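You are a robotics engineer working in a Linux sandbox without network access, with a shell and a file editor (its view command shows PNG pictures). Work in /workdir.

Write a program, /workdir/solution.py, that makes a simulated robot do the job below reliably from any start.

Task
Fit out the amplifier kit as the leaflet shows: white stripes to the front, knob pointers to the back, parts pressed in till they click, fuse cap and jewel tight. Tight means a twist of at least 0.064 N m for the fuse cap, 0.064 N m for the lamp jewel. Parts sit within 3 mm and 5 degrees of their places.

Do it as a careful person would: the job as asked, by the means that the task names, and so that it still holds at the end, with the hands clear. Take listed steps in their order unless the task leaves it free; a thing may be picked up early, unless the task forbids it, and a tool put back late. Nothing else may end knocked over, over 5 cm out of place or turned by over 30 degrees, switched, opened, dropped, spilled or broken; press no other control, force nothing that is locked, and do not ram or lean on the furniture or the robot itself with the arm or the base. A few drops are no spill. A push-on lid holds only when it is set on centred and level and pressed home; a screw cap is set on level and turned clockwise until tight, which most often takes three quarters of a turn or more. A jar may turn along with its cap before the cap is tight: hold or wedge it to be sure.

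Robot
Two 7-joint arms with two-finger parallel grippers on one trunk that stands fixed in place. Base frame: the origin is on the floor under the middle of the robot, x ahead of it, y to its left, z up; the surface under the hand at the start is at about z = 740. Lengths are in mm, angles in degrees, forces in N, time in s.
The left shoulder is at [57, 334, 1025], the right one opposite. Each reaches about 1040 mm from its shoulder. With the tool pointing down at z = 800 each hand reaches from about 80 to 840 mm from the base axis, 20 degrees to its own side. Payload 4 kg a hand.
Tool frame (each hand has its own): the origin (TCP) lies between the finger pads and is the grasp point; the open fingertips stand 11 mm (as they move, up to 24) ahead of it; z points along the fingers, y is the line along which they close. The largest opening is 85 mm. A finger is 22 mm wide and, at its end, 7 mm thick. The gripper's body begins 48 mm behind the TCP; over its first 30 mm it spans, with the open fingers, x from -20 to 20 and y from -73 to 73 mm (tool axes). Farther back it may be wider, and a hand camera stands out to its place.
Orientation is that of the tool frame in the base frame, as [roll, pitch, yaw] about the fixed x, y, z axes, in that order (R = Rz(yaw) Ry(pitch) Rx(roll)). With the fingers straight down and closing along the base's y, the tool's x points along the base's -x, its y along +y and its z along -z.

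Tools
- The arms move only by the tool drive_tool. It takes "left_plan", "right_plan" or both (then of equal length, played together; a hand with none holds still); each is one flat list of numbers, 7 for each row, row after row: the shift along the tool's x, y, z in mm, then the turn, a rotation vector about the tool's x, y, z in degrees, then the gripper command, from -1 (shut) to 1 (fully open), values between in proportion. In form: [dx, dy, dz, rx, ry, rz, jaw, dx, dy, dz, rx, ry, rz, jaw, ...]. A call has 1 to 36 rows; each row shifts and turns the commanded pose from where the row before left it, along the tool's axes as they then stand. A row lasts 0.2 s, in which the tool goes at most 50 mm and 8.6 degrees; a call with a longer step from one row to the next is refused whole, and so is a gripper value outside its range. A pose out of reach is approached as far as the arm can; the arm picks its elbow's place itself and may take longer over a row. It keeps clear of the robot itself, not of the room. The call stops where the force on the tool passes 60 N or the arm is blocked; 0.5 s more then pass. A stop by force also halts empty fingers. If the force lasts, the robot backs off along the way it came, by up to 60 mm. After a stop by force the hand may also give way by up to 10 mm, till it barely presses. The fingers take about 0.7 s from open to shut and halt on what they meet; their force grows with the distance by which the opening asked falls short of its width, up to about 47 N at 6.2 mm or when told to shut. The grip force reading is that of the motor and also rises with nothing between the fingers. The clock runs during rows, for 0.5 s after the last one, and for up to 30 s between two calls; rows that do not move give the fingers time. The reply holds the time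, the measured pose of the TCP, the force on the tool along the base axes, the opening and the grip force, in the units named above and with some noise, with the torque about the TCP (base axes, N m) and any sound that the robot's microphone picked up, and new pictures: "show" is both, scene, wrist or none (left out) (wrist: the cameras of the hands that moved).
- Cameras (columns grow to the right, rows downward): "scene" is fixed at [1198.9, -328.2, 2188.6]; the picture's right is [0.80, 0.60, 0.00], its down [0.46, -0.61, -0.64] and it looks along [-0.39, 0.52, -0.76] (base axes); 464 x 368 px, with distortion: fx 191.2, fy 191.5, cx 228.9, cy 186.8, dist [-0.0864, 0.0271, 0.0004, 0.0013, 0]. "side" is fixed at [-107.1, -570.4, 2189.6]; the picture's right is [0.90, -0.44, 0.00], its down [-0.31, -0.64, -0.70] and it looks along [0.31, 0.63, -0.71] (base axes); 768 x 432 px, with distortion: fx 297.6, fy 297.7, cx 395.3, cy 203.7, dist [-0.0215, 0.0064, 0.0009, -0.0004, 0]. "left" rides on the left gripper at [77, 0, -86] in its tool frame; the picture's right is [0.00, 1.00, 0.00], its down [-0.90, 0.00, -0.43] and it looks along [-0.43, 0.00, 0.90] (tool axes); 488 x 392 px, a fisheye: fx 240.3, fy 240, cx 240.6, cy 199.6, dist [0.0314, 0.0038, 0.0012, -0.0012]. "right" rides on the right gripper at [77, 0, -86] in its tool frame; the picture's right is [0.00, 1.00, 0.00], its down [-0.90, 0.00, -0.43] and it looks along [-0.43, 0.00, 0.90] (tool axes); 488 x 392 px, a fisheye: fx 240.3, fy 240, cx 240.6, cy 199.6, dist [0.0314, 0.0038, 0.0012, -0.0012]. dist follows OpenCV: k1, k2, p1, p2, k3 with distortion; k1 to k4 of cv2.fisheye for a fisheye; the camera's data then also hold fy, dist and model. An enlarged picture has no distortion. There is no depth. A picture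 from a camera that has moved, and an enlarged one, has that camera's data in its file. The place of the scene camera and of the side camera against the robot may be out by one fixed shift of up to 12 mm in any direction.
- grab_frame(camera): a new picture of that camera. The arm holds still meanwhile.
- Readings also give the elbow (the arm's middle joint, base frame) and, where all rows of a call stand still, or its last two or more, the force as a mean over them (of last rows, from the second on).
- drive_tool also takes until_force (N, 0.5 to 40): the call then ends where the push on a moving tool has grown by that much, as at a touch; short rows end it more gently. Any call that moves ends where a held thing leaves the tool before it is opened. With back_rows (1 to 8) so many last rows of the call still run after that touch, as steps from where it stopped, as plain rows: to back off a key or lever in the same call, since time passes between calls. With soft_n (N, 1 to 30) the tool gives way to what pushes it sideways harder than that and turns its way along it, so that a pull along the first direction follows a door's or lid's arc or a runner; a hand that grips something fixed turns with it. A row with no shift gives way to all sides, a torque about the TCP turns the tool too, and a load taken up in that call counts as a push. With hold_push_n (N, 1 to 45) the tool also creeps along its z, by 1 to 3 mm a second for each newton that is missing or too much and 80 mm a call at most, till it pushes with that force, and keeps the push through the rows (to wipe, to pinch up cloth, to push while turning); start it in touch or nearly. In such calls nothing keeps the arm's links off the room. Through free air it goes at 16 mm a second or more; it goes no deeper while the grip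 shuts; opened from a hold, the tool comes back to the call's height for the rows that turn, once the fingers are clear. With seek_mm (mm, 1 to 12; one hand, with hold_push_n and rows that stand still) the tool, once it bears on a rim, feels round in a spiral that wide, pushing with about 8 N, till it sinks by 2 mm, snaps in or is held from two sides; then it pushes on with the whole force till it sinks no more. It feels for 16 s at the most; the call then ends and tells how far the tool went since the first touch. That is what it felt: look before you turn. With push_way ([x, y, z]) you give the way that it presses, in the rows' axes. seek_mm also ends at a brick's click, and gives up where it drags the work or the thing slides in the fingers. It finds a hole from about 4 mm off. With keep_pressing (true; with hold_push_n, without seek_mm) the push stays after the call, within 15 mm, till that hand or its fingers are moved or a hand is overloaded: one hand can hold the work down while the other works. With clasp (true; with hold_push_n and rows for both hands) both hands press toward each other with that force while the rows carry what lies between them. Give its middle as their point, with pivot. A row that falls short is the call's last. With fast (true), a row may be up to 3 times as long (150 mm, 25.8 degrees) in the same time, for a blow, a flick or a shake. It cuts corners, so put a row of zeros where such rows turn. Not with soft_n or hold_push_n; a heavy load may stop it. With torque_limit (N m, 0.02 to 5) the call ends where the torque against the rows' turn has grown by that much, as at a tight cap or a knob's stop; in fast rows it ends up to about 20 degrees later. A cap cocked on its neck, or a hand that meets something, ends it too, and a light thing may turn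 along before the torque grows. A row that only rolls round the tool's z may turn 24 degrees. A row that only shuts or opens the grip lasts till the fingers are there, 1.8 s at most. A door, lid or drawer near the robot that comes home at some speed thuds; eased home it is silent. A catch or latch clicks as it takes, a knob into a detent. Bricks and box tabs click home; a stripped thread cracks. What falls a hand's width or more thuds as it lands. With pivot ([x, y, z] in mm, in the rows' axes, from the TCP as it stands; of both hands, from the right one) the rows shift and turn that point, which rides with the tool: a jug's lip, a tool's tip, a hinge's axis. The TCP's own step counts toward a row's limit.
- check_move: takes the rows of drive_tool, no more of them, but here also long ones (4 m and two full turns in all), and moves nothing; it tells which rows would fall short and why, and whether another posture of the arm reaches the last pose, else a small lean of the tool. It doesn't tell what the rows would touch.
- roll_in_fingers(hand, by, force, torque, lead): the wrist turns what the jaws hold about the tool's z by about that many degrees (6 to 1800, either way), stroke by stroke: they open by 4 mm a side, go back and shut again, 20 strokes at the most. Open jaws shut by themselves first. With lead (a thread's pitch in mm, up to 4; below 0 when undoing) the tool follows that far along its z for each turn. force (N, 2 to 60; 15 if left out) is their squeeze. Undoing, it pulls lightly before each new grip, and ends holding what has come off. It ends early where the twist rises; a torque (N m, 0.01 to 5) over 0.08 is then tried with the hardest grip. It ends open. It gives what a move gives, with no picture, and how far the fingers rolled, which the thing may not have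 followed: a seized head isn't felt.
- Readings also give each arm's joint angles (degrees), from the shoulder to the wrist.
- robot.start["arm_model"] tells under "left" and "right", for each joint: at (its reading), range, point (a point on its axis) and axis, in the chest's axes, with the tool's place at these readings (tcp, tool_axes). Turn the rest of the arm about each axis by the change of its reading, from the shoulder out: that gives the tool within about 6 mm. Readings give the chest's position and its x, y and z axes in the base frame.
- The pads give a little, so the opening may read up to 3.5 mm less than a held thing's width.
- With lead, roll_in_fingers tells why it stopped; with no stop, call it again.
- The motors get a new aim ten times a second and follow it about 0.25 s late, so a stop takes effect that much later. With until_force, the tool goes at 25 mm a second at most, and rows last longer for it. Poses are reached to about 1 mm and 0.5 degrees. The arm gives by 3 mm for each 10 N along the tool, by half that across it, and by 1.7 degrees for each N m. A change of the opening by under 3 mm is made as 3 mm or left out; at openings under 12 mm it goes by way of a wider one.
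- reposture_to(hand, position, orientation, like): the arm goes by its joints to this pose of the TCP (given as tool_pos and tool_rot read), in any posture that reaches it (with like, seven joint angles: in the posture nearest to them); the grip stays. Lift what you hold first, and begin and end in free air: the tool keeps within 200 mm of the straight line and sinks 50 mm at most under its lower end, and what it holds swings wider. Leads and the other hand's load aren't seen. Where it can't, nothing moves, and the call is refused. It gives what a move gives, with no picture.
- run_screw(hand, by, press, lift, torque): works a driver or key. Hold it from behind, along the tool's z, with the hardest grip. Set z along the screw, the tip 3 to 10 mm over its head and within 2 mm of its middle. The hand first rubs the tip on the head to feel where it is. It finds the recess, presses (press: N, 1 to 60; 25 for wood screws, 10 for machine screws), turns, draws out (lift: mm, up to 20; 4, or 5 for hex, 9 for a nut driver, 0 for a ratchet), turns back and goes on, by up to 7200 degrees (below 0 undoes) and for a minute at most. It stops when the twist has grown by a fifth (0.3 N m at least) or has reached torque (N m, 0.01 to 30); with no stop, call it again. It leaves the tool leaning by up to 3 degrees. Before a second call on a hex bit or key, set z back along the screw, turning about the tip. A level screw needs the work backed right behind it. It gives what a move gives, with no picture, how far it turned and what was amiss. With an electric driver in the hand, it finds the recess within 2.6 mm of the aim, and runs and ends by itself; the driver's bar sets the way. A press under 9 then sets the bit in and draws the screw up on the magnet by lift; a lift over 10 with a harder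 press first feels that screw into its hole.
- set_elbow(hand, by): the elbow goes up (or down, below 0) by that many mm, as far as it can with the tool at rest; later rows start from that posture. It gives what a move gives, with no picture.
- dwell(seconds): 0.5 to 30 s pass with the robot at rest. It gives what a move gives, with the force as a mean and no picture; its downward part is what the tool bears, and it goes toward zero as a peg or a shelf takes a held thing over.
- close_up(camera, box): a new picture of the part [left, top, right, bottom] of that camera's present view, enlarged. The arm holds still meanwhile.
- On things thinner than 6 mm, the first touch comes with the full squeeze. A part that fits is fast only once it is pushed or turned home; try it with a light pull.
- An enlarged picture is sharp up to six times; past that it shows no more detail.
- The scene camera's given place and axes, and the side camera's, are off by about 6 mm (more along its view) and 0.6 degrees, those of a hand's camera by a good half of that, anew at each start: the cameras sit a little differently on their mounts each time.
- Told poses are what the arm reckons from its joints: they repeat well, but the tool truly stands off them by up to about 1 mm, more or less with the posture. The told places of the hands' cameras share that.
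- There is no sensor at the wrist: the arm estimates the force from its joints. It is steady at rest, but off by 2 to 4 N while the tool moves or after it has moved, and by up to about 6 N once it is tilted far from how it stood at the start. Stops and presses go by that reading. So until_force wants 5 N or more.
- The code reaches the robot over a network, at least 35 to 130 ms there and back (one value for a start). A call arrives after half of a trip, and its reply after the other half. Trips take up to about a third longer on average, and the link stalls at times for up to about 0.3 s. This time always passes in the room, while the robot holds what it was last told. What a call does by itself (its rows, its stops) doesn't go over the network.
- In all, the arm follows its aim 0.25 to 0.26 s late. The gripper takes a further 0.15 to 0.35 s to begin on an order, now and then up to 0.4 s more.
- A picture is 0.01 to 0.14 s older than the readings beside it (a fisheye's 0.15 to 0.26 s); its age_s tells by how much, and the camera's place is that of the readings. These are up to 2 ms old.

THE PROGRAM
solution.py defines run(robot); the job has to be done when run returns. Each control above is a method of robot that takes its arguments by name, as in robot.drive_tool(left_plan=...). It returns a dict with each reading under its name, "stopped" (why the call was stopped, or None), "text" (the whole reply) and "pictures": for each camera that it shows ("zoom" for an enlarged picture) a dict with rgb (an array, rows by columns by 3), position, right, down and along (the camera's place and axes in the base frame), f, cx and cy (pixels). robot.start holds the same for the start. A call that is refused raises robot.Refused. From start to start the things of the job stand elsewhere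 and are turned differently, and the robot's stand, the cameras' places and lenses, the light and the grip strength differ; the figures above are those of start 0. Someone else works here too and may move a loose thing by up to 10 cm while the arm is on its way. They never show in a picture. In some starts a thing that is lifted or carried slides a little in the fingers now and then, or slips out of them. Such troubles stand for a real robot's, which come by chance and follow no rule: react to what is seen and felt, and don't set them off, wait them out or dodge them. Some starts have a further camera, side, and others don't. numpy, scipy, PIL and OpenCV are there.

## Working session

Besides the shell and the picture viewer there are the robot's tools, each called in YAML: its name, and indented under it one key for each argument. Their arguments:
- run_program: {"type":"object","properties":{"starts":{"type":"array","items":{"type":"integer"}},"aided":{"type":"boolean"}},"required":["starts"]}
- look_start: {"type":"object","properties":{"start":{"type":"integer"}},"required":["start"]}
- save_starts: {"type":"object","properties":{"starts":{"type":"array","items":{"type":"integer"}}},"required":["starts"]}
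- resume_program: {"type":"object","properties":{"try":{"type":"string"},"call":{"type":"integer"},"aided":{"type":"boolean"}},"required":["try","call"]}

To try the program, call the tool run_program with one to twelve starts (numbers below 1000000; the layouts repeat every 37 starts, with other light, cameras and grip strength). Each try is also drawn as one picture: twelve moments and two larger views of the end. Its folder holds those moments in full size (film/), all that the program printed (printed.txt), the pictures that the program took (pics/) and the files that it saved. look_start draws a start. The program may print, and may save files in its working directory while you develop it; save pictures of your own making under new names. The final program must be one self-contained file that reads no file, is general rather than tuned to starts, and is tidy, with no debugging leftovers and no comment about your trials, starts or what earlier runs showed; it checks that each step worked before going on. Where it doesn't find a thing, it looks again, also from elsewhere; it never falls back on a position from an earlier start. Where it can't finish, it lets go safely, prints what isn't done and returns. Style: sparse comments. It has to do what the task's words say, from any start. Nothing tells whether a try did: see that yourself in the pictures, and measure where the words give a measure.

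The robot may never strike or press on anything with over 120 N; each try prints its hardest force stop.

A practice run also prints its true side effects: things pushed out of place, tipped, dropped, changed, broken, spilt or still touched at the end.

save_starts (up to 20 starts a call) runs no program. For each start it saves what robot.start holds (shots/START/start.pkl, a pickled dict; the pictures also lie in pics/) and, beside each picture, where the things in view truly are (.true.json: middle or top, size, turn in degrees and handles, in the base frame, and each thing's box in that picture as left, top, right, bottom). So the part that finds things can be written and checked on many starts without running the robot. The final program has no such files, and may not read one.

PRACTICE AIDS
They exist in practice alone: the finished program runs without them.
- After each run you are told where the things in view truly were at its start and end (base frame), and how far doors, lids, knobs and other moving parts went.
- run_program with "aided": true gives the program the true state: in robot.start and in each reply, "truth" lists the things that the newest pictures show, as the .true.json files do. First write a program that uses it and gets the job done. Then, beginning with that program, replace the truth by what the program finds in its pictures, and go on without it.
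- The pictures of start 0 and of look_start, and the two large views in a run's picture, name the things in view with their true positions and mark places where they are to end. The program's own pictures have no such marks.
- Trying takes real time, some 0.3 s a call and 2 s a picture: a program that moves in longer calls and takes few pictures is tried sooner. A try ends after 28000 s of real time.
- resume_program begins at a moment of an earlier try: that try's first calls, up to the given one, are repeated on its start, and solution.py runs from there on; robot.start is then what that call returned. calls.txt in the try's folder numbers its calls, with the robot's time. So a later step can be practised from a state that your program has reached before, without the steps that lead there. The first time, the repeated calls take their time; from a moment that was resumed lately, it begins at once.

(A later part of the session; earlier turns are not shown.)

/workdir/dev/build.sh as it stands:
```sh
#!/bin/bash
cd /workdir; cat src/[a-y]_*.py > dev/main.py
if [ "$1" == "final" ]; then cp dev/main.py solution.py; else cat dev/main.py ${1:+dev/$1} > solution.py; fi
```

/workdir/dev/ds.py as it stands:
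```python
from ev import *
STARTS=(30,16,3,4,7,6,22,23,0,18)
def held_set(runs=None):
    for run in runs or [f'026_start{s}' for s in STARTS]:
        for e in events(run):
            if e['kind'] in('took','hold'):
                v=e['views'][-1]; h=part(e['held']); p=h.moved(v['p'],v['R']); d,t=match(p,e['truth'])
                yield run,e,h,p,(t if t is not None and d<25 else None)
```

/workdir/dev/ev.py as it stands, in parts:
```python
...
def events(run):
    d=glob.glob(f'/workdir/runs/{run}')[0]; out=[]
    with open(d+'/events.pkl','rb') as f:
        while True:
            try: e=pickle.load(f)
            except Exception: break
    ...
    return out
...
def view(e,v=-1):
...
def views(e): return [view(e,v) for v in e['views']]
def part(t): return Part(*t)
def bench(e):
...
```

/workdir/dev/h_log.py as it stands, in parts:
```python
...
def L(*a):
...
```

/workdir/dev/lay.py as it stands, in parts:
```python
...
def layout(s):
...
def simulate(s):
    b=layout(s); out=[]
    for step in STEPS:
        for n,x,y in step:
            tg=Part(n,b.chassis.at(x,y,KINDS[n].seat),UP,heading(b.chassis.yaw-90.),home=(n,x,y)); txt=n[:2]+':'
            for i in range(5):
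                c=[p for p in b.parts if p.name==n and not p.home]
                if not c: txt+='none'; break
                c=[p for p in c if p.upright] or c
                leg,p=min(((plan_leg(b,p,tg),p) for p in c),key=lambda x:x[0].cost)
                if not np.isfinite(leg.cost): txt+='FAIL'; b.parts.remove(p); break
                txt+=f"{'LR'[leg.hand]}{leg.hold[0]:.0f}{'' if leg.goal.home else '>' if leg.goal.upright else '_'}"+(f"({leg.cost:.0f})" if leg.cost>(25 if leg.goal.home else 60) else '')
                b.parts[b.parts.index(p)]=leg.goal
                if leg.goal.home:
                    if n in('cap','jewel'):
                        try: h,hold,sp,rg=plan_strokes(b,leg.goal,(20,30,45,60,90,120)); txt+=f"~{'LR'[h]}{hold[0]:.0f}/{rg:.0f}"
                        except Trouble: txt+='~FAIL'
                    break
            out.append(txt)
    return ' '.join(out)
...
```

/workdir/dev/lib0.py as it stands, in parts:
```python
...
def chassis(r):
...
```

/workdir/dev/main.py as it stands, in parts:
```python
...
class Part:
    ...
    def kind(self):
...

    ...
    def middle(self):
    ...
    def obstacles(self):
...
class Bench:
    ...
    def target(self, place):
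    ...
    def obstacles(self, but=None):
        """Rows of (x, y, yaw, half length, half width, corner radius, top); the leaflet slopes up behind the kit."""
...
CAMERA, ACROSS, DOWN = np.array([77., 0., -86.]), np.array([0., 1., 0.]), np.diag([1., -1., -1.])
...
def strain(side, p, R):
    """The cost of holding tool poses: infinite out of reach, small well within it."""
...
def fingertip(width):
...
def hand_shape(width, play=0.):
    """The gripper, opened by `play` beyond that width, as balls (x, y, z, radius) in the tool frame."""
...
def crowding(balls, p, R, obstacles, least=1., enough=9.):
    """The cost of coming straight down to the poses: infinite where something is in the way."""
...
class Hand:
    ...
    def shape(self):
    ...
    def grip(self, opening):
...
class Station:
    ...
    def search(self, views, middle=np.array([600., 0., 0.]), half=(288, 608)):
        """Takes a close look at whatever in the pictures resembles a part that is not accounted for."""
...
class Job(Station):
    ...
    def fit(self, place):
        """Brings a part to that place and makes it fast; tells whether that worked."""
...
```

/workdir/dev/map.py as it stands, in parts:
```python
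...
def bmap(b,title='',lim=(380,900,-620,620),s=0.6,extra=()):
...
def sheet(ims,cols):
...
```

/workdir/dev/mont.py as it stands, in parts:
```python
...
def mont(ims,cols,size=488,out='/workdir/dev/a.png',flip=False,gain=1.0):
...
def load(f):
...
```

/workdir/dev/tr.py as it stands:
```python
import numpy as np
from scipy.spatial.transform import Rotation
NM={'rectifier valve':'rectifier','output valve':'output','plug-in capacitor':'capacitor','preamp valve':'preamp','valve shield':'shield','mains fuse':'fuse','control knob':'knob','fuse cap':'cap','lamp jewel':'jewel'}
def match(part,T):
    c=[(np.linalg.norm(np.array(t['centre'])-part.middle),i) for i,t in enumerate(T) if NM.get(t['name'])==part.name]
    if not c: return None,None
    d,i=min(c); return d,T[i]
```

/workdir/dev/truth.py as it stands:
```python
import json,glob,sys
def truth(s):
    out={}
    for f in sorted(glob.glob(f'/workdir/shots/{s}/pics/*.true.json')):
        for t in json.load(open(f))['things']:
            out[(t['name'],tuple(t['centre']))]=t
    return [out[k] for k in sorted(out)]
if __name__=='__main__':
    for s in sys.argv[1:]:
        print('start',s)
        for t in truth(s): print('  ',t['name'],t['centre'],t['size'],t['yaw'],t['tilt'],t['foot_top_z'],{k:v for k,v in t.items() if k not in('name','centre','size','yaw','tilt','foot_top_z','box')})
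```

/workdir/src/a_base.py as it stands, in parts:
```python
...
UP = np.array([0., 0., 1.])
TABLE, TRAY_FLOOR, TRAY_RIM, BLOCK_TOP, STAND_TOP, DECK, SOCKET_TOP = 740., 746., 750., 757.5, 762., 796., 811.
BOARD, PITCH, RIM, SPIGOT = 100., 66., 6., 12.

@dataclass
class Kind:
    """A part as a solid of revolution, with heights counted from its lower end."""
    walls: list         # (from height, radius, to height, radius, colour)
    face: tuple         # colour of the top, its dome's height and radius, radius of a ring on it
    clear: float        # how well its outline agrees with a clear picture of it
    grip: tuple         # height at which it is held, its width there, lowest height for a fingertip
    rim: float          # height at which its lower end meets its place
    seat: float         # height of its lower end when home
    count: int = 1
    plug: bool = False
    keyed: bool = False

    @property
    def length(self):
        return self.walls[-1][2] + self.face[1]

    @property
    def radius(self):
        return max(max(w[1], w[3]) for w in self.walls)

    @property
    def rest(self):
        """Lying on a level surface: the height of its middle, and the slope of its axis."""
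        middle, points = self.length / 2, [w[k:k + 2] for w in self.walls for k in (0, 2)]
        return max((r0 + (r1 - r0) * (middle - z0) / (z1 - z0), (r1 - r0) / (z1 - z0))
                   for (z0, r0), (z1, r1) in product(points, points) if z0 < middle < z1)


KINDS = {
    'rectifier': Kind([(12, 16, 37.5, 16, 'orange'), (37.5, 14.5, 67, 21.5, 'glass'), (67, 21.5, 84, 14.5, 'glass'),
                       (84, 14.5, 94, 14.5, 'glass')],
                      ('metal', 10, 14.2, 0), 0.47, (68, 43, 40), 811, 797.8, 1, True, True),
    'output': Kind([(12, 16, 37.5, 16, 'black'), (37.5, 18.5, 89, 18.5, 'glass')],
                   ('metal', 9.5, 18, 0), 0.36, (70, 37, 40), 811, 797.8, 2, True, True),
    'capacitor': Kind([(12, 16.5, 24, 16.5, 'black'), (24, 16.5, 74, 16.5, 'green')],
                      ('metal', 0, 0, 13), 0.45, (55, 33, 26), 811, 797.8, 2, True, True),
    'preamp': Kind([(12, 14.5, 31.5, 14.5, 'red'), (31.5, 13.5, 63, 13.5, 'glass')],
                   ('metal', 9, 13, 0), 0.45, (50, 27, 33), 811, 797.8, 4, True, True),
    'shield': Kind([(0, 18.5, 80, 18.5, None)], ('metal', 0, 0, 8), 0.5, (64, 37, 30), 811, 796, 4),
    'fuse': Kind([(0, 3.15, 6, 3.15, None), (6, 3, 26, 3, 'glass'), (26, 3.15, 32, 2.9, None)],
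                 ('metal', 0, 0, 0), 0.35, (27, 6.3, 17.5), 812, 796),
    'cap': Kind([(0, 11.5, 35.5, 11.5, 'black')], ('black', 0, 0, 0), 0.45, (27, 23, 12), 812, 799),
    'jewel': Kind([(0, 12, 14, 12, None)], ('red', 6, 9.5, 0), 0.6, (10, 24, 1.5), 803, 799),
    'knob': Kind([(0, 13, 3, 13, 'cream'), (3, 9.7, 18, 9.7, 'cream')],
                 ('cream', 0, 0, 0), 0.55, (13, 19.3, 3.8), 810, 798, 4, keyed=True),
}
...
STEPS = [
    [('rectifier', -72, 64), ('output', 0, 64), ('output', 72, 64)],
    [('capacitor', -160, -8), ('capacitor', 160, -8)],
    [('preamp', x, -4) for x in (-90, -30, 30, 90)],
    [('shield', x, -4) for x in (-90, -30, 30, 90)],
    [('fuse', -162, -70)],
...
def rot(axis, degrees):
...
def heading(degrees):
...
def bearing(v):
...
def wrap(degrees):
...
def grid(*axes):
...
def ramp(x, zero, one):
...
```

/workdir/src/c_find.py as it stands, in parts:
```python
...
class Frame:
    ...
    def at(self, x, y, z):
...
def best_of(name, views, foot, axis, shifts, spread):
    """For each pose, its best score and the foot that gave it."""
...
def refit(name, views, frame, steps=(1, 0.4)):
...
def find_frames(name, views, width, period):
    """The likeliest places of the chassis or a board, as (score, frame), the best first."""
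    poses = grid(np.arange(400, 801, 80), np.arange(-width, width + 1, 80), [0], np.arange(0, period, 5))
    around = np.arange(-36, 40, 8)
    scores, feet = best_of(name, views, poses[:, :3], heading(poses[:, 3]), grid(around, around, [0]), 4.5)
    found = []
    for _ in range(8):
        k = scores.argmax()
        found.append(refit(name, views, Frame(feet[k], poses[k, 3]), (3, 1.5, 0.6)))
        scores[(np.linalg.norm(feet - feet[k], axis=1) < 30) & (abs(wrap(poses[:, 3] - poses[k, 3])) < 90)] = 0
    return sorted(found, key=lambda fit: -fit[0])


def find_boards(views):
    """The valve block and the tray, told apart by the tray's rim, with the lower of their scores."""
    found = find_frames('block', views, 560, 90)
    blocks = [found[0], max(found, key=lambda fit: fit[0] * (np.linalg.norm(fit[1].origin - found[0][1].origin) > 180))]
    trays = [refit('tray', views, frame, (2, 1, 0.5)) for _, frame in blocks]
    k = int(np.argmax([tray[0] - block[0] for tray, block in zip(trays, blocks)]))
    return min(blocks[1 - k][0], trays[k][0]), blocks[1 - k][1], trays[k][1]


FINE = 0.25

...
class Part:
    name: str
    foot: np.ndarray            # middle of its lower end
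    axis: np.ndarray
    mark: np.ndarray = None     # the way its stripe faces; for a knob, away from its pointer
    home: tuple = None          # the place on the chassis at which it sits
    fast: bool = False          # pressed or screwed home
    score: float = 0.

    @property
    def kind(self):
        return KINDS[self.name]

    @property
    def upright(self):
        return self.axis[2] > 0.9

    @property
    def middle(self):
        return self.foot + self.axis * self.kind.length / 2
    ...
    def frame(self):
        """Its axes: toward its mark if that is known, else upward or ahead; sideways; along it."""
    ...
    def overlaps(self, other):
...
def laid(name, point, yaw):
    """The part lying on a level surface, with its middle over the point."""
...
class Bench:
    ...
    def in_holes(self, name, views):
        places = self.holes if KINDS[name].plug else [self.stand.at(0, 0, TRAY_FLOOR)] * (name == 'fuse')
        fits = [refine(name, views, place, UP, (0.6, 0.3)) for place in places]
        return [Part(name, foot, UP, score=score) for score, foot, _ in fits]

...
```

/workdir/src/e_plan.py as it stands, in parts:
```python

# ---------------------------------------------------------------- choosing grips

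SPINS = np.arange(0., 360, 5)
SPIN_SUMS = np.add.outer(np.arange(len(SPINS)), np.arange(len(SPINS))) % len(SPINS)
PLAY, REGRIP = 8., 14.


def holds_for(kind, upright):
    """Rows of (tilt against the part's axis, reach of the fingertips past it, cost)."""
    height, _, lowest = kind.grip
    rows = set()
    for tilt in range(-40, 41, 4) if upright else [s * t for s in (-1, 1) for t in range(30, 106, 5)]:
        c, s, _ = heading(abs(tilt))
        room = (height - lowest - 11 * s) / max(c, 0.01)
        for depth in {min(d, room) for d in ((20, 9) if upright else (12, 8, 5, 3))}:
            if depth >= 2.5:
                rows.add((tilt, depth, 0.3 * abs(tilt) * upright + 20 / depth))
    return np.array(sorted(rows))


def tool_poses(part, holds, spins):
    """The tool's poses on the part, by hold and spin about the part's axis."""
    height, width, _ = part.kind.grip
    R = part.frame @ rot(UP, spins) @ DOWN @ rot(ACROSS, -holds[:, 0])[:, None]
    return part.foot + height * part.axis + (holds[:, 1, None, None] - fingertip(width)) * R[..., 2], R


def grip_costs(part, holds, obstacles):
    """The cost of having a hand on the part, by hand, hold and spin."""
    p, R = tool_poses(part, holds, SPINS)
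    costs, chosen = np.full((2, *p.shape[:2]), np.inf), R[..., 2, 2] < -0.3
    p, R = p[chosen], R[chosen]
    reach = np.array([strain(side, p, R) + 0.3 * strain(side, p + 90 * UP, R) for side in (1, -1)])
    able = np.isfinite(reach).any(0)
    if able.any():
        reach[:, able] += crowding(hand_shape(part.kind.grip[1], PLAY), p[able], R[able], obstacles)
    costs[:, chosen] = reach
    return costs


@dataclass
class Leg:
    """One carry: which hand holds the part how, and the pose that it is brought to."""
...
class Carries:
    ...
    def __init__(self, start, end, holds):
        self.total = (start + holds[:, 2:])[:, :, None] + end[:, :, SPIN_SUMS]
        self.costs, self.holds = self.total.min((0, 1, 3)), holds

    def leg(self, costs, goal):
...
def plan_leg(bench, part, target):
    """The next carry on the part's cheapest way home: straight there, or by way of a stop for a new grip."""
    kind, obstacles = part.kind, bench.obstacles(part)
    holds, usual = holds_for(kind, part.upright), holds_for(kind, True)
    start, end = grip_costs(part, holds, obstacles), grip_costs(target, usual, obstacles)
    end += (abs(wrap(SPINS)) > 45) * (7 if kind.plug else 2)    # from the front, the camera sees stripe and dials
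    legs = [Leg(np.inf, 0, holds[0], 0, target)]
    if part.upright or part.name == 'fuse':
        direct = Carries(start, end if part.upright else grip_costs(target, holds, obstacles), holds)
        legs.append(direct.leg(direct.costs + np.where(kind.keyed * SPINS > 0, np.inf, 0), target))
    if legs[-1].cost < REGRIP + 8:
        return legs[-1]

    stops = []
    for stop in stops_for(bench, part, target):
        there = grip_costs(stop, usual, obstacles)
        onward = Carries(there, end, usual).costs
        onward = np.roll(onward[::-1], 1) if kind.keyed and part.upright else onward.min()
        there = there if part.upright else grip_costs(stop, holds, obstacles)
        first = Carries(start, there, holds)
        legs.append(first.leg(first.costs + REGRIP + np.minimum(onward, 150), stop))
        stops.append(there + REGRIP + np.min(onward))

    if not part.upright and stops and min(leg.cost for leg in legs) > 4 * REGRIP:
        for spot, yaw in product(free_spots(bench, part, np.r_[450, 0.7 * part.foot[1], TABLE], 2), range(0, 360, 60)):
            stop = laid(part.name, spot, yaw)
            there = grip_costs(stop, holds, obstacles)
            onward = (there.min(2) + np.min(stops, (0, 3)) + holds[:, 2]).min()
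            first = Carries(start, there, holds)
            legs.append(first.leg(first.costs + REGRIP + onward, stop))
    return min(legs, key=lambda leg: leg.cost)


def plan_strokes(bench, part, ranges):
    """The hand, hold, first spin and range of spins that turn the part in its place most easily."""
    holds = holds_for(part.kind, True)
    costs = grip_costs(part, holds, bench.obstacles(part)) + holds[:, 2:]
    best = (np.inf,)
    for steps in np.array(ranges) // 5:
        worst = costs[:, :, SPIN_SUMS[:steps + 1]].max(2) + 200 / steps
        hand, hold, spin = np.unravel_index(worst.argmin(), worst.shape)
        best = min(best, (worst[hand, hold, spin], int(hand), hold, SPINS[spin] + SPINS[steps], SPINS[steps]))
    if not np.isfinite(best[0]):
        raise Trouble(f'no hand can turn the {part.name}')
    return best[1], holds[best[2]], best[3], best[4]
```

```bash
cd /workdir
python - <<'EOF'
s=open('/workdir/src/a_base.py').read()
s=s.replace("""    grip: tuple         # height at which it is held, its width there, lowest height for a fingertip
""","""    grips: tuple        # heights at which it can be held, the best first
    width: float        # between the fingers
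    lowest: float       # height that a fingertip has to stay above
""")
for a,b in (("(68, 43, 40)","(68, 75, 60, 30), 43, 40"),("(70, 37, 40)","(70, 82, 55, 42), 37, 40"),("(55, 33, 26)","(55, 66, 42, 30), 33, 26"),("(50, 27, 33)","(50, 59, 42, 30), 27, 33"),
            ("(64, 37, 30)","(64, 72, 48, 32, 18), 37, 30"),("(27, 6.3, 17.5)","(27,), 6.3, 17.5"),("(27, 23, 12)","(27, 18), 23, 12"),("(10, 24, 1.5)","(10,), 24, 1.5"),("(13, 19.3, 3.8)","(13,), 19.3, 3.8")):
    assert a in s; s=s.replace(a,b)
open('/workdir/src/a_base.py','w').write(s)
s=open('/workdir/src/e_plan.py').read()
a=s.index('def holds_for'); b=s.index('@dataclass\nclass Leg')
s=s[:a]+'''def holds_for(kind, upright):
    """Rows of (tilt against the part's axis, reach of the fingertips past it, height on the part, cost)."""
    rows = set()
    tilts = range(-40, 41, 4) if upright else [s * t for s in (-1, 1) for t in range(30, 115, 6)]
    for tilt, height in product(tilts, kind.grips[:1] if upright else kind.grips):
        c, s, _ = heading(abs(tilt))
        room = (height - (kind.lowest if upright or not kind.plug else SPIGOT + 2) - 11 * s) / max(c, 0.01)
        room = min(room, 56 - (kind.length - height) * c - kind.radius * s * (not upright))
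        for depth in {min(d, room) for d in ((20, 9) if upright else (10, 5, 2.5, 0.5 * kind.radius))}:
            if depth >= min(2.5, 0.5 * kind.radius):
                rows.add((tilt, depth, height, 0.3 * abs(tilt) * upright + 20 / depth + abs(height - kind.grips[0]) / 6))
    return np.array(sorted(rows))


def tool_poses(part, holds, spins):
    """The tool's poses on the part, by hold and spin about the part's axis."""
    tilt, depth, height = holds.T[:3, :, None, None]
    R = part.frame @ rot(UP, spins) @ DOWN @ rot(ACROSS, -tilt[..., 0])
    return part.foot + height * part.axis + (depth - fingertip(part.kind.width)) * R[..., 2], R


def grip_costs(part, holds, obstacles):
    """The cost of having a hand on the part, by hand, hold and spin."""
    p, R = tool_poses(part, holds, SPINS)
    costs, chosen = np.full((2, *p.shape[:2]), np.inf, np.float32), R[..., 2, 2] < -0.3
    p, R = p[chosen], R[chosen]
    reach = np.array([strain(side, p, R) + 0.3 * strain(side, p + 90 * UP, R) for side in (1, -1)])
    able = np.isfinite(reach).any(0)
    if able.any():
        reach[:, able] += crowding(hand_shape(part.kind.width, PLAY), p[able], R[able], obstacles)
    costs[:, chosen] = reach
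    return costs


'''+s[b:]
s=s.replace("(start + holds[:, 2:])","(start + holds[:, 3:])").replace("+ holds[:, 2]).min()","+ holds[:, 3]).min()").replace("bench.obstacles(part)) + holds[:, 2:]","bench.obstacles(part)) + holds[:, 3:]")
s=s.replace("""    start, end = grip_costs(part, holds, obstacles), grip_costs(target, usual, obstacles)
""","""    start, end = grip_costs(part, holds, obstacles), grip_costs(target, usual, obstacles)
    if not part.upright:
        able = np.isfinite(start).any((0, 2))
        if not able.any():
            return Leg(np.inf, 0, holds[0], 0, target)
        holds, start = holds[able], start[:, able]
""")
open('/workdir/src/e_plan.py','w').write(s)
for f in ('d_arm','g_job'):
    s=open(f'/workdir/src/{f}.py').read().replace('kind.grip[1]','kind.width'); open(f'/workdir/src/{f}.py','w').write(s)
EOF
dev/build.sh h_log.py; cd dev; cat t6.py | head -20; cat > t17.py <<'EOF'
from ev import *
for s,call,b,p in pickle.load(open('cases.pkl','rb')):
    place=[pl for st in STEPS for pl in st if pl[0]==p.name and not any(q.home==pl for q in b.parts)][0]
    t=time.time(); leg=plan_leg(b,p,b.target(place))
    print(s,call,p.name,p.middle.round(),f'{leg.cost:.0f}',leg.hold[:3],leg.spin,leg.goal.upright,f'{time.time()-t:.1f}s')
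EOF
python t17.py
```

```text
from map import *
cases=[]
for s in (6,22,23,18,7,3,4):
    E=events(f'026_start{s}'); last=None; seen=set()
    for e in E:
        if e['kind']=='search' and e['call']>200: last=e
        if e['kind']=='examine' and last and e['score']>0.62:
            p=part(e['part']); key=(p.name,*(p.middle[:2]//30))
            if key in seen or p.upright: continue
            seen.add(key); b=bench(last); b.parts.append(p); b.mark_back(); cases.append((s,e['call'],b,p))
pickle.dump(cases,open('cases.pkl','wb'))
ims=[]
for s,c,b,p in cases:
    tg=[b.target(pl) for st in STEPS for pl in st if pl[0]==p.name and not any(q.home==pl for q in b.parts)]
    if not tg: continue
    holds=holds_for(p.kind,False); st=grip_costs(p,holds,b.obstacles(p)); ok=np.isfinite(st)
    free=np.isfinite(grip_costs(p,holds,[(0,0,0,2000,2000,0,TABLE)]))
    leg=plan_leg(b,p,tg[0])
    print(s,c,p.name,p.middle.round(),p.axis,'starts',ok.sum(),'free',free.sum(),'tilts',sorted(set(holds[ok.any((0,2)),0].astype(int).tolist())),'leg',round(leg.cost,1),'spots',len(free_spots(b,p,np.r_[450,0.7*p.foot[1],TABLE],2)))
    ims.append(bmap(b,f'{s} {c} {p.name}',(300,900,-620,620),0.45))Traceback (most recent call last):
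  File "/workdir/dev/t17.py", line 4, in <module>
    t=time.time(); leg=plan_leg(b,p,b.target(place))
                       ~~~~~~~~^^^^^^^^^^^^^^^^^^^^^
  File "/workdir/dev/main.py", line 1066, in plan_leg
    start, end = grip_costs(part, holds, obstacles), grip_costs(target, usual, obstacles)
                 ~~~~~~~~~~^^^^^^^^^^^^^^^^^^^^^^^^
  File "/workdir/dev/main.py", line 1005, in grip_costs
    p, R = tool_poses(part, holds, SPINS)
           ~~~~~~~~~~^^^^^^^^^^^^^^^^^^^^
  File "/workdir/dev/main.py", line 999, in tool_poses
    R = part.frame @ rot(UP, spins) @ DOWN @ rot(ACROSS, -tilt[..., 0])
                                             ~~~^^^^^^^^^^^^^^^^^^^^^^^
  File "/workdir/dev/main.py", line 82, in rot
    return Rotation.from_rotvec(np.multiply.outer(degrees, axis), degrees=True).as_matrix()
           ~~~~~~~~~~~~~~~~~~~~^^^^^^^^^^^^^^^^^^^^^^^^^^^^^^^^^^^^^^^^^^^^^^^^
  File "scipy/spatial/transform/_rotation.pyx", line 1280, in scipy.spatial.transform._rotation.Rotation.from_rotvec
ValueError: Expected `rot_vec` to have shape (3,) or (N, 3), got (448, 1, 3)
```

```bash
cd /workdir; python - <<'EOF'
s=open('/workdir/src/e_plan.py').read()
s=s.replace("""    tilt, depth, height = holds.T[:3, :, None, None]
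    R = part.frame @ rot(UP, spins) @ DOWN @ rot(ACROSS, -tilt[..., 0])
""","""    depth, height = holds.T[1:3, :, None, None]
    R = part.frame @ rot(UP, spins) @ DOWN @ rot(ACROSS, -holds[:, 0])[:, None]
""")
open('/workdir/src/e_plan.py','w').write(s)
EOF
dev/build.sh h_log.py; cd dev; python t17.py; (python lay.py $(seq 0 18) > /tmp/l1.txt &  python lay.py $(seq 19 36) > /tmp/l2.txt; wait); cat /tmp/l1.txt /tmp/l2.txt | python -c "
import sys,re
for l in sys.stdin:
    w=l.split(); print(w[0],*[x for x in w[1:] if re.search(r'FAIL|none|_|\((1\d\d|[7-9]\d)\)',x)],w[-1])"
```

```text
6 219 output [730. 320. 757.] inf [-90.    2.5  82. ] 0 True 0.5s
6 229 preamp [493. 253. 753.] inf [-114.     2.5   30. ] 0 True 0.6s
22 544 preamp [586. 452. 754.] inf [-114.     2.5   30. ] 0 True 0.9s
22 798 cap [ 657. -309.  758.] inf [-114.     2.5   27. ] 0 True 0.3s
23 261 output [814. 282. 758.] inf [-114.     2.5   42. ] 0 True 0.6s
23 756 cap [ 657. -276.  758.] 24 [-72.    2.5  27. ] 180.0 True 1.1s
23 1588 cap [ 579. -145.  752.] 24 [-72.    2.5  27. ] 180.0 True 1.6s
18 536 preamp [539. 491. 754.] inf [-102.     2.5   30. ] 0 True 1.5s
18 627 preamp [424. 281. 754.] inf [-114.     2.5   30. ] 0 True 0.7s
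18 936 fuse [ 567. -163.  747.] inf [-48.     1.57  27.  ] 0 True 0.0s
7 701 preamp [434. 243. 754.] 22 [-72.   5.  50.] 180.0 True 3.7s
7 803 preamp [589. 246. 754.] 42 [60.   2.5 59. ] 5.0 True 1.2s
3 464 preamp [490. 320. 753.] 27 [60.   2.5 59. ] 0.0 True 2.4s
4 965 shield [ 475. -327.  752.] 17 [-72.  10.  64.] 180.0 True 3.6s
4 993 shield [ 445. -368.  760.] 23 [-66.   5.  48.] 185.0 True 2.3s
4 1118 shield [ 473. -356.  758.] 18 [-72.     9.25  64.  ] 180.0 True 3.4s
4 1183 fuse [809. 437. 749.] inf [-48.     1.57  27.  ] 0 True 0.1s
4 1246 fuse [811. 436. 744.] inf [-48.     1.57  27.  ] 0 True 0.1s
4 1374 fuse [809. 400. 749.] inf [-48.     1.57  27.  ] 0 True 0.1s
4 1474 fuse [ 696. -318.  743.] inf [-48.     1.57  27.  ] 0 True 0.1s
4 1498 shield [ 457. -395.  758.] 19 [-54.   5.  64.] 180.0 True 3.6s
0 8s
1 9s
2 ca:FAIL 7s
3 8s
4 ou:FAIL 12s
5 6s
6 ou:FAIL pr:FAIL 7s
7 pr:FAIL sh:FAIL 16s
8 15s
9 8s
10 6s
11 8s
12 10s
13 pr:FAIL 20s
14 pr:FAIL pr:FAIL 16s
15 je:R0>(98)L-8(33)~L-12/60 11s
16 8s
17 pr:FAIL 14s
18 pr:FAIL pr:FAIL 13s
19 pr:FAIL 6s
20 pr:FAIL je:R4>(106)L-20(40)~L-20/20 11s
21 pr:FAIL 7s
22 12s
23 ou:FAIL 5s
24 7s
25 ou:FAIL 9s
26 8s
27 ou:FAIL 19s
28 9s
29 pr:FAIL 9s
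30 9s
31 pr:FAIL 10s
32 8s
33 9s
34 8s
35 9s
36 ou:FAIL 10s
```

```bash
cd /workdir/dev; cat map.py; cat > t18.py <<'EOF'
import lay, pickle, sys
from lay import *
from copy import deepcopy
cases=[]
orig=lay.plan_leg
def pl(b,p,t):
    leg=orig(b,p,t)
    if not p.upright and not np.isfinite(leg.cost): cases.append((S,deepcopy(b),b.parts.index(p),t))
    return leg
lay.plan_leg=pl
for S in map(int,sys.argv[2:]): simulate(S)
pickle.dump(cases,open(sys.argv[1],'wb'))
EOF
(python t18.py f1.pkl 2 4 6 7 13 14 17 18 & python t18.py f2.pkl 19 20 21 23 25 27 29 31 36; wait)
```

```text
from ev import *
def bmap(b,title='',lim=(380,900,-620,620),s=0.6,extra=()):
    x0,x1,y0,y1=lim; im=np.full((int((x1-x0)*s),int((y1-y0)*s),3),255,np.uint8)
    P=lambda p:np.stack([(y1-np.asarray(p)[...,1])*s,(x1-np.asarray(p)[...,0])*s],-1)
    for cx,cy,yaw,hx,hy,r,top in sorted(b.obstacles(),key=lambda r:r[6]):
        if hy>1000 and top<=TABLE: continue
        c=tuple(int(v) for v in (255*ramp(top,900,740)*np.array([0.9,0.9,0.9]) if hy<1000 else (200,200,255)))
        if hx or hy: cv2.fillPoly(im,[P(np.array([cx,cy,0])+np.array([[hx,hy,0],[-hx,hy,0],[-hx,-hy,0],[hx,-hy,0]])@rot(UP,yaw).T).astype(np.int32)],c)
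        if r: cv2.circle(im,tuple(P([cx,cy]).astype(int).tolist()),int(r*s),c,-1)
    for p in b.parts:
        if not p.upright: cv2.arrowedLine(im,tuple(P(p.foot).astype(int).tolist()),tuple(P(p.foot+p.axis*p.kind.length).astype(int).tolist()),(255,0,0),2)
    for p,col in extra: cv2.circle(im,tuple(P(p).astype(int).tolist()),1,col,-1)
    cv2.putText(im,title,(4,16),0,0.55,(0,0,0),1); cv2.rectangle(im,(0,0),im.shape[1::-1],(0,0,0))
    return im
def sheet(ims,cols):
    while len(ims)%cols: ims.append(ims[0]*0)
    cv2.imwrite('/workdir/dev/a.png',np.vstack([np.hstack(ims[i:i+cols]) for i in range(0,len(ims),cols)])[...,::-1])
```

```bash
cd /workdir/dev; cat > t19.py <<'EOF'
from map import *
C=pickle.load(open('f1.pkl','rb'))+pickle.load(open('f2.pkl','rb')); ims=[];seen=set()
for s,b,i,t in C:
    p=b.parts[i]
    if (s,*p.middle.round()) in seen: continue
    seen.add((s,*p.middle.round()))
    x,y=p.middle[:2]; st=grip_costs(p,holds_for(p.kind,False),b.obstacles(p))
    ims.append(bmap(b,f'{s} {p.name[:3]} x{x:.0f} n{np.isfinite(st).sum()}',(x-130,x+130,y-130,y+130),1.0))
sheet(ims,6)
EOF
python t19.py
```

```text
(no output)
```

View /workdir/dev/a.png

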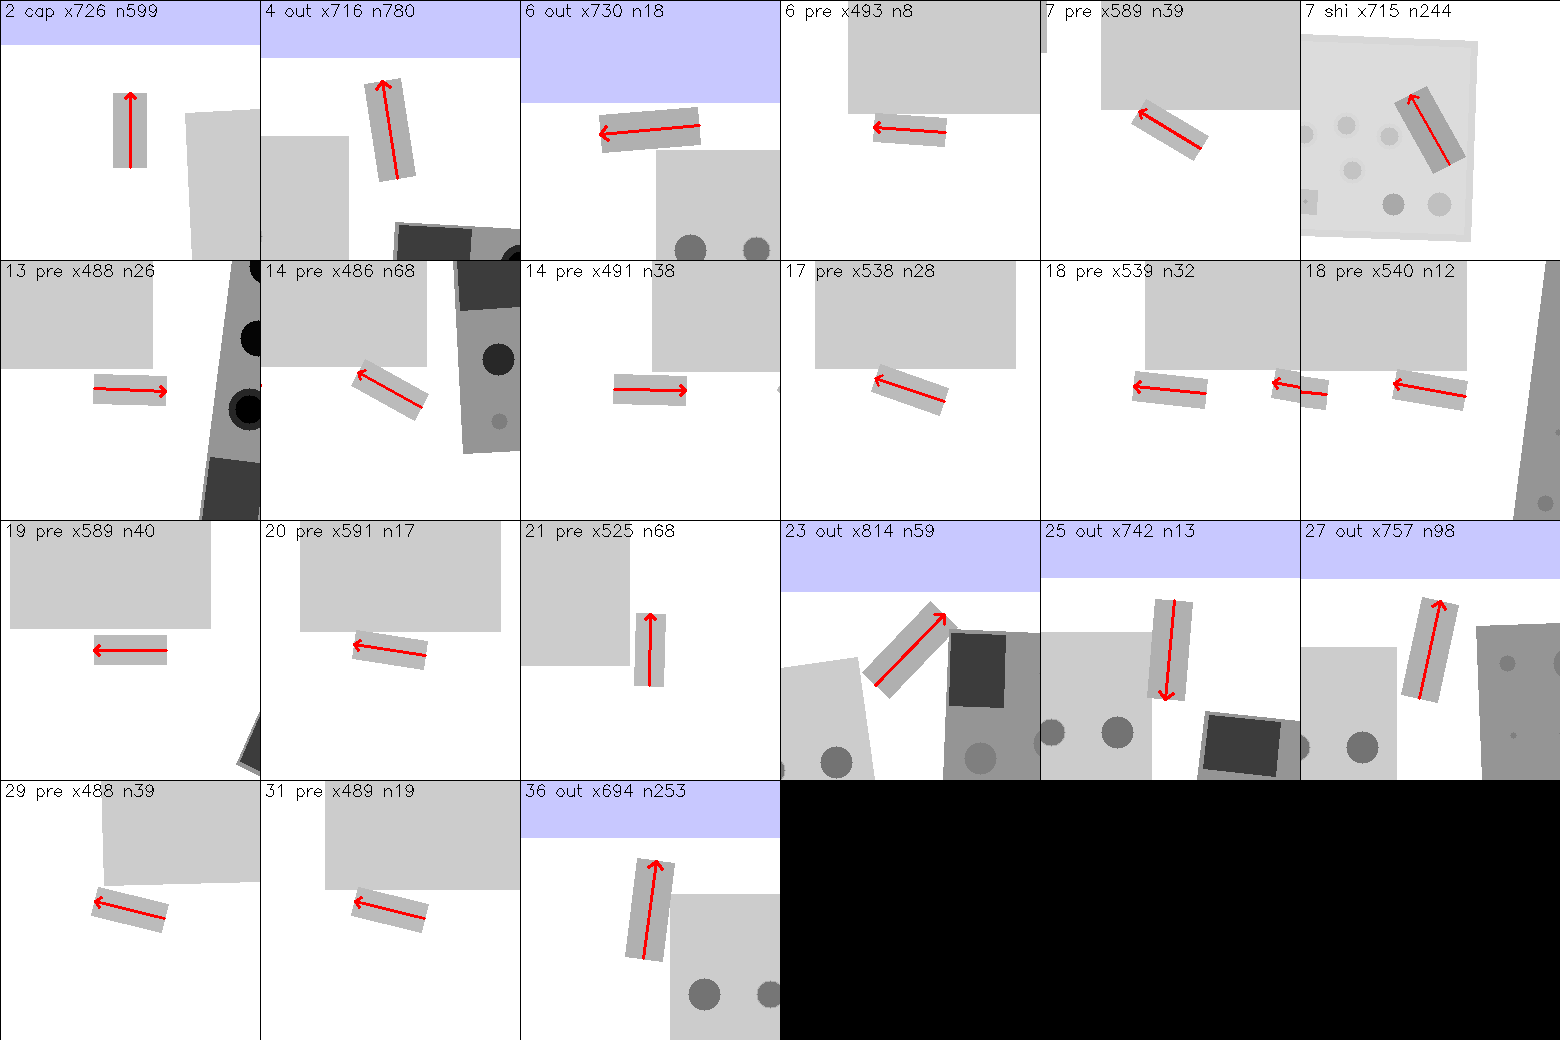

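```bash
cd /workdir; python - <<'EOF'
s=open('/workdir/src/e_plan.py').read()
new='''

# ---------------------------------------------------------------- choosing grips

SPINS = np.arange(0., 360, 5)
SPIN_SUMS = np.add.outer(np.arange(len(SPINS)), np.arange(len(SPINS))) % len(SPINS)
PLAY, REGRIP = 8., 14.


def holds_for(kind, upright, shallow=False):
    """Rows of (tilt against the part's axis, reach of the fingertips past it, height on the part, cost)."""
    tilts, heights, depths = range(-40, 41, 4), kind.grips[:1], (20, 9)
    if not upright:
        tilts, heights = [s * t for s in (-1, 1) for t in range(30, 121, 6)], kind.grips
        depths = kind.radius * np.array((0.15, 0, -0.15, -0.3) if shallow else (0.6, 0.3))
    rows = set()
    for tilt, height in product(tilts, heights):
        c, s, _ = heading(abs(tilt))
        lowest = kind.lowest if upright or not kind.plug else SPIGOT + 2
        room = min((height - lowest - 11 * s) / max(c, 0.01), 56 - (kind.length - height) * c - kind.radius * s)
        for depth in {min(depth, room) for depth in depths}:
            if depth >= min(2.5 if upright else 4, *depths):
                cost = 0.3 * abs(tilt) * upright + abs(height - kind.grips[0]) / 6 + 9 * np.exp(-depth / 6)
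                rows.add((tilt, depth, height, cost))
    return np.array(sorted(rows))


def tool_poses(part, holds, spins):
    """The tool's poses on the part, by hold and spin about the part's axis."""
    depth, height = holds.T[1:3, :, None, None]
    R = part.frame @ rot(UP, spins) @ DOWN @ rot(ACROSS, -holds[:, 0])[:, None]
    return part.foot + height * part.axis + (depth - fingertip(part.kind.width)) * R[..., 2], R


def grip_costs(part, holds, obstacles):
    """The cost of having a hand on the part, by hand, hold and spin."""
    p, R = tool_poses(part, holds, SPINS)
    costs, chosen = np.full((2, *p.shape[:2]), np.inf, np.float32), R[..., 2, 2] < -0.3
    p, R = p[chosen], R[chosen]
    reach = np.array([strain(side, p, R) + 0.3 * strain(side, p + 90 * UP, R) for side in (1, -1)])
    able = np.isfinite(reach).any(0)
    if able.any():
        reach[:, able] += crowding(hand_shape(part.kind.width, PLAY), p[able], R[able], obstacles)
    for failed_p, failed_R in part.failures:
        reach += 40 * ramp(np.linalg.norm(p - failed_p, axis=1) + 40 * np.linalg.norm(R - failed_R, axis=(1, 2)), 20, 4)
    costs[:, chosen] = reach
    return costs


@dataclass
class Leg:
    """One carry: which hand holds which part how, and the pose that it is brought to."""
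    cost: float
    part: Part = None
    goal: Part = None
    hand: int = 0
    hold: np.ndarray = None
    spin: float = 0.
    dragged: bool = False


class Carries:
    """The ways of taking hold of a part where it is."""

    def __init__(self, part, obstacles, shallow=False):
        holds = holds_for(part.kind, part.upright, shallow)
        costs = grip_costs(part, holds, obstacles) + holds[:, 3:].astype(np.float32)
        best = np.argsort(costs.min((0, 2)))[:80]
        self.part, self.obstacles, self.holds, self.costs = part, obstacles, holds[best], costs[:, best]

    def totals(self, goal):
        """The costs of carries to the goal, by hand, hold, turn of the part about its axis, and spin."""
        end = grip_costs(goal, self.holds, self.obstacles)
        if goal.home:    # from the front, the camera sees stripe and dials
            end += ramp(abs(wrap(SPINS)), 15, 45) * (5 if goal.kind.plug else 1.5)
        return self.costs[:, :, None] + end[:, :, SPIN_SUMS]

    def leg(self, goal, extra):
        """The cheapest carry to the goal, with an extra cost for each turn."""
        totals = self.totals(goal) + np.reshape(extra, (-1, 1)).astype(np.float32)
        hand, hold, turn, spin = np.unravel_index(totals.argmin(), totals.shape)
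        goal = replace(goal, mark=rot(goal.axis, SPINS[turn]) @ goal.frame[:, 0])
        return Leg(totals[hand, hold, turn, spin], self.part, goal, int(hand), self.holds[hold], SPINS[spin])


def cheapest(legs):
    return min([Leg(np.inf), *legs], key=lambda leg: leg.cost)


def free_spots(bench, part, near, count):
    """Clear places on the mat in front of the kit, the nearest first."""
    spots = grid(np.arange(320, 601, 40), np.arange(-540, 541, 45), [TABLE + 3])
    spots = spots[np.isfinite(crowding(np.array([[0, 0, 76, 75.]]), spots, np.eye(3),
                                       [row[:6] + (900,) for row in bench.obstacles(part) if row[6] > TABLE]))]
    picked = []
    for spot in sorted(spots - 3 * UP, key=lambda spot: np.linalg.norm(spot - near)):
        if len(picked) < count and all(np.linalg.norm(spot - other) > 110 for other in picked):
            picked.append(spot)
    return picked


def stops_for(bench, part, near):
    """Places where the part can stand for a while."""
    if part.kind.plug:
        stops = [Part(part.name, hole, UP) for hole in bench.holes]
        return [stop for stop in stops if not any(stop.overlaps(other) for other in bench.parts if other is not part)]
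    if part.name == 'fuse':
        return [Part('fuse', bench.stand.at(0, 0, TRAY_FLOOR), UP)]
    return [Part(part.name, spot, UP) for spot in free_spots(bench, part, near, 5)]


def plan_leg(bench, part, target):
    """The next carry on the part's cheapest way home: straight there, or by way of a stop for a new grip."""
    carries, legs = Carries(part, bench.obstacles(part)), []
    if part.upright or part.name == 'fuse':
        legs.append(carries.leg(target, np.where(part.kind.keyed * SPINS > 0, np.inf, 0)))
        if legs[0].cost < REGRIP + 8:
            return legs[0]
    for stop in stops_for(bench, part, (part.foot + target.foot) / 2):
        onward = Carries(stop, carries.obstacles).totals(target).min((0, 1, 3))
        onward = np.roll(onward[::-1], 1) if part.kind.keyed and part.upright else onward.min()
        legs.append(carries.leg(stop, REGRIP + np.minimum(onward, 150)))
    if not part.upright and cheapest(legs).cost > 4 * REGRIP and not in_the_open(bench, part):
        legs += [carries.leg(laid(part.name, spot, yaw), 4 * REGRIP) for yaw in range(0, 360, 60)
                 for spot in free_spots(bench, part, np.r_[430, 0.8 * part.foot[1], TABLE], 1)]
        legs += plan_drags(bench, part) if cheapest(legs).cost > 6 * REGRIP else []
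    return cheapest(legs)


def in_the_open(bench, part):
    return any(np.linalg.norm((spot - part.middle)[:2]) < 25 for spot in free_spots(bench, part, part.middle, 1))


def plan_drags(bench, part):
    """Short shifts of a lying part, by a shallow grip, to where a firm one has room."""
    obstacles, legs = bench.obstacles(part), []
    shallow, firm = Carries(part, obstacles, True), holds_for(part.kind, False)[::5]
    body = np.c_[np.outer(np.linspace(0.3, 0.75, 4) * part.kind.length, part.axis), np.full(4, 0.7 * part.kind.radius)]
    for way in heading(bearing(part.axis) + np.arange(0., 360, 30)):
        path = [replace(part, foot=part.foot + way * far) for far in (12, 24, 36)]
        if np.isfinite(crowding(body, np.array([step.foot for step in path]), np.eye(3), obstacles)).all():
            totals = shallow.costs + np.max([grip_costs(step, shallow.holds, obstacles) for step in path], 0) / 2
            hand, hold, spin = np.unravel_index(totals.argmin(), totals.shape)
            onward = (grip_costs(path[-1], firm, obstacles) + firm[:, 3:]).min()
            legs.append(Leg(4 * REGRIP + totals.min() / 2 + min(onward, 100), part, path[-1], int(hand),
                            shallow.holds[hold], SPINS[spin], True))
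    return legs


def plan_room(bench, part):
    """A carry that takes the nearest loose neighbour out of the part's way."""
    def apart(other):
        return np.linalg.norm((other.middle - part.middle)[:2])
    for other in sorted(bench.parts, key=apart):
        if other is not part and other.upright and not other.home and apart(other) < 110:
            carries = Carries(other, bench.obstacles(other))
            leg = cheapest(carries.leg(stop, 0) for stop in stops_for(bench, other, other.foot) if apart(stop) > 110)
            if leg.part:
                return leg
    return Leg(np.inf)


'''
s=new+s[s.index('def plan_strokes'):]
open('/workdir/src/e_plan.py','w').write(s)
s=open('/workdir/src/c_find.py').read()
s=s.replace("""    score: float = 0.

    @property
    def kind""","""    score: float = 0.
    failures: tuple = ()        # tool poses at which a grip on it did not work

    @property
    def kind""")
open('/workdir/src/c_find.py','w').write(s)
s=open('/workdir/dev/lay.py').read()
s=s.replace("for i in range(5):","for i in range(8):").replace("""                if not np.isfinite(leg.cost): txt""","""                if leg.cost>200:
                    l2=plan_room(b,p)
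                    if l2.part: leg=l2; p=leg.part; txt+='!'+p.name[:2]
                if not np.isfinite(leg.cost): txt""").replace("if leg.goal.upright else '_'}","if leg.goal.upright else '=' if leg.dragged else '_'}").replace("{leg.hold[0]:.0f}{''","{leg.hold[0]:.0f}{'' if p.upright else f'/{leg.hold[1]:.0f}'}{''")
open('/workdir/dev/lay.py','w').write(s)
EOF
dev/build.sh h_log.py; cd dev; cat > laysum.sh <<'EOF'
(python lay.py $(seq 0 18) > /tmp/l1.txt &  python lay.py $(seq 19 36) > /tmp/l2.txt; wait); cat /tmp/l1.txt /tmp/l2.txt | python -c "
import sys,re
for l in sys.stdin:
    w=l.split(); x=[x for x in w[1:] if re.search(r'FAIL|none|_|=|!|\((1\d\d|[7-9]\d)\)',x)]
    if x: print(w[0],*x,w[-1])"
EOF
bash laysum.sh
```

```text
2 ca:L-96/10_R60/5>L8 12s
4 ou:L-108/6_R60/6>L16 17s
6 ou:L90/-3=(165)L90/0=(63)L-66/6>L0 pr:R-90/-2=(67)L-72/4>L0 20s
7 pr:L-96/-2=(68)L-72/4>L0 sh:R-108/6_(74)L60/6>R0 23s
13 pr:R90/0=(66)R66/4>R0 30s
14 pr:R-102/0=(67)L-72/4>L0 pr:L-120/-2=(69)L-72/4>L0 37s
15 je:R0>(98)L-8(33)~L-12/60 17s
17 pr:L-96/-2=(69)L-72/4>L0 23s
18 pr:L-96/-2=(68)L-72/4>L0 pr:L96/-2=(69)L-72/4>L0 37s
19 pr:L90/0=(66)L-72/4>L16 15s
20 pr:L90/-2=(67)L-72/4>R-16 je:R0>(106)L-20(40)~L-20/20 29s
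21 pr:L-90/0=(66)L-72/4>L0 19s
23 ou:L-114/6_(64)R-60/6>L4 8s
25 ou:L90/-3=(71)L-72/6>L24 16s
27 ou:L-96/6_(64)L66/6>L0 14s
29 pr:R-108/-2=(69)L-72/4>L0 16s
31 pr:L-90/-4=(71)L-72/4>L0 17s
35 ca:L-90/10_L-72/5>L28 pr:L-78/0=(67)L-72/4>L20 17s
36 ou:L-108/6_(69)R-48/6>L4 12s
```

```bash
cd /workdir; sed -i 's/if shallow else (0.6, 0.3))/if shallow else (0.6, 0.45, 0.3))/' src/e_plan.py; cd dev; cat t13.py; cat t15.py; cat sv.py | head -30; python - <<'EOF'
from lay import *
r=[]
for s in range(37):
    b=layout(s); r.append([*b.block.origin[:2],b.block.yaw,*b.tray.origin[:2],b.tray.yaw,*b.chassis.origin[:2]])
r=np.array(r); print(r.min(0).round(),r.max(0).round())
EOF
```

```text
from ds import *
import sys
for s in (30,16,4,23,6):
    e=[e for e in events(f'026_start{s}') if e['kind']=='survey'][0]
    V=[view(e,v) for v in e['views'][:12]]
    for v in V: v.camera.cast=e['fixes'][v.hand][1]
    t=time.time(); F=find_frames('block',V,560,90); print(s,len(e['views']),round(time.time()-t))
    for sc,f in F[:6]:
        st,g=refit('tray',V,f,(2,1,0.5)); b=Bench(); b.block=f; b.tray=g
        hs=np.max([[p.score for p in b.in_holes(n,V)] for n in ('preamp','capacitor','output','rectifier')],0)
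        print('  ',f.origin[:2].round(),round(f.yaw),round(sc,2),'tray',round(st,2),'holes',np.sort(hs)[::-1][:7])
from ds import *
ims=[]
for s,calls in ((4,(296,965,1118)),(7,(230,)),):
    for e in events(f'026_start{s}'):
        if e['kind']=='examine' and e['call'] in calls:
            p=part(e['part']); g=part(e['guess']); d,t=match(p,e['truth']); V=views(e)
            print(s,e['call'],'guess',g.middle,g.axis,'fit',p.middle,p.axis,t and (t['centre'],t['yaw']))
            if t:
                for turn in (0,180):
                    q=laid('shield',np.r_[t['centre'][:2],t['centre'][2]-18.3],t['yaw']+turn); f=fitted(q,V,(1,0.5,0.3)); print('   ',turn,f.middle,round(f.score,2))
            for v in V: ims.append(draw(v,[(p.name,p.foot,p.axis)]))
mont(ims,4,420)
from mont import *
from main import *
from draw import draw
from truth import truth
from tr import *
import time,sys,glob
np.set_printoptions(precision=2,suppress=True,linewidth=170)
def survey(s):
    D=pickle.load(open(sorted(glob.glob(f'/workdir/runs/*_start{s}/survey.pkl'))[-1],'rb'))
    C=[Camera(),Camera()]; C[0].fix,C[1].fix=D['mounts']
    V={k:[View(p,C[h]) for h,p in D[k]] for k in ('wide','cal','near')}
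    C[0].balance(V['wide'][:6]); C[1].balance(V['wide'][6:])
    b=Bench(); b.chassis=Frame(*D['chassis'])
    return b,V
[ 586.  215.   -8.  596. -462.   -7.  468. -152.] [ 711.  421.    8.  730. -248.   10.  715.  150.]
```

```bash
cd /workdir; python - <<'EOF'
s=open('/workdir/src/c_find.py').read()
a=s.index('def find_boards'); b=s.index('FINE = 0.25')
s=s[:a]+'''def holes_of(block):
    return np.array([block.at(x, y, BLOCK_TOP - SPIGOT) for x, y in PITCH * grid((-1, 0, 1), (-1, 0, 1))])


def find_boards(views):
    """The tray, known by its rim, and the block, known by the valves in it, with the lower of their scores."""
    def filled(frame):
        scores = [best_of(name, views, holes_of(frame), np.tile(UP, (9, 1)), grid((-2, 0, 2), (-2, 0, 2), [0]), 1)[0]
                  for name in KINDS if KINDS[name].plug]
        return np.sort(np.max(scores, 0))[-5:].mean()
    found = find_frames('block', views, 560, 90)
    score, tray = max((refit('tray', views, frame, (2, 1, 0.5)) for _, frame in found), key=lambda fit: fit[0])
    blocks = [((score + filled(frame)) / 2 * (np.linalg.norm(frame.origin - tray.origin) > 180), frame)
              for score, frame in found]
    other, block = max(blocks, key=lambda fit: fit[0])
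    return min(score, other), block, tray


'''+s[b:]
s=s.replace("poses = grid(np.arange(400, 801, 80),","poses = grid(np.arange(430, 751, 80),")
s=s.replace("""    @property
    def holes(self):
        return np.array([self.block.at(x, y, BLOCK_TOP - SPIGOT) for x, y in PITCH * grid((-1, 0, 1), (-1, 0, 1))])

""","").replace("places = self.holes if","places = holes_of(self.block) if")
open('/workdir/src/c_find.py','w').write(s)
s=open('/workdir/src/e_plan.py').read().replace("bench.holes","holes_of(bench.block)"); open('/workdir/src/e_plan.py','w').write(s)
EOF
dev/build.sh h_log.py; cd dev; cat > t13.py <<'EOF'
from ds import *
from lay import layout
for s in map(int,sys.argv[1:]):
    e=[e for e in events(f'026_start{s}') if e['kind']=='survey'][0]
    V=[view(e,v) for v in e['views'][:12]]
    for v in V: v.camera.cast=e['fixes'][v.hand][1]
    t=time.time(); sc,b,tr=find_boards(V); L=layout(s); print(s,round(sc,2),(b.origin-L.block.origin).round(),(tr.origin-L.tray.origin).round(),round(time.time()-t))
EOF
(python t13.py 30 16 3 4 7 & python t13.py 6 22 23 0 18; wait); cat > t15.py <<'EOF'
from ds import *
ims=[]
for s in (4,7,3,22,23):
    n=0
    for e in events(f'026_start{s}'):
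        if e['kind']=='examine':
            p=part(e['part']); d,t=match(p,e['truth'])
            if p.upright or p.name not in('shield','cap') or (p.name=='shield' and (t is None or d>25)) or e['score']<0.55: continue
            n+=1
            if n>2: break
            for v in views(e):
                im=np.clip((v.rgb/255.)**0.7*290,0,255).astype(np.uint8); cv2.putText(im,f"{s} {e['call']}",(5,30),0,1,(255,255,0),2); ims.append(im)
mont(ims,6,260)
EOF
python t15.py
```

```text
30 0.92 [-1.  0.  0.] [1. 0. 0.] 5
16 0.72 [ 2. -4.  0.] [2. 3. 0.] 5
3 0.79 [-1. -2.  0.] [-4. -4.  0.] 5
4 0.82 [-6. -4.  0.] [ 4. -5.  0.] 5
7 0.88 [-2. -3.  0.] [-3.  3.  0.] 4
6 0.54 [ 4. -7.  0.] [-1. -3.  0.] 5
22 0.95 [-2. -0.  0.] [-1. -0.  0.] 5
23 1.25 [-1.  1.  0.] [ 0. -0.  0.] 5
0 0.92 [-3. -0.  0.] [-2.  5.  0.] 5
18 1.08 [-1. -1.  0.] [3. 1. 0.] 4
```

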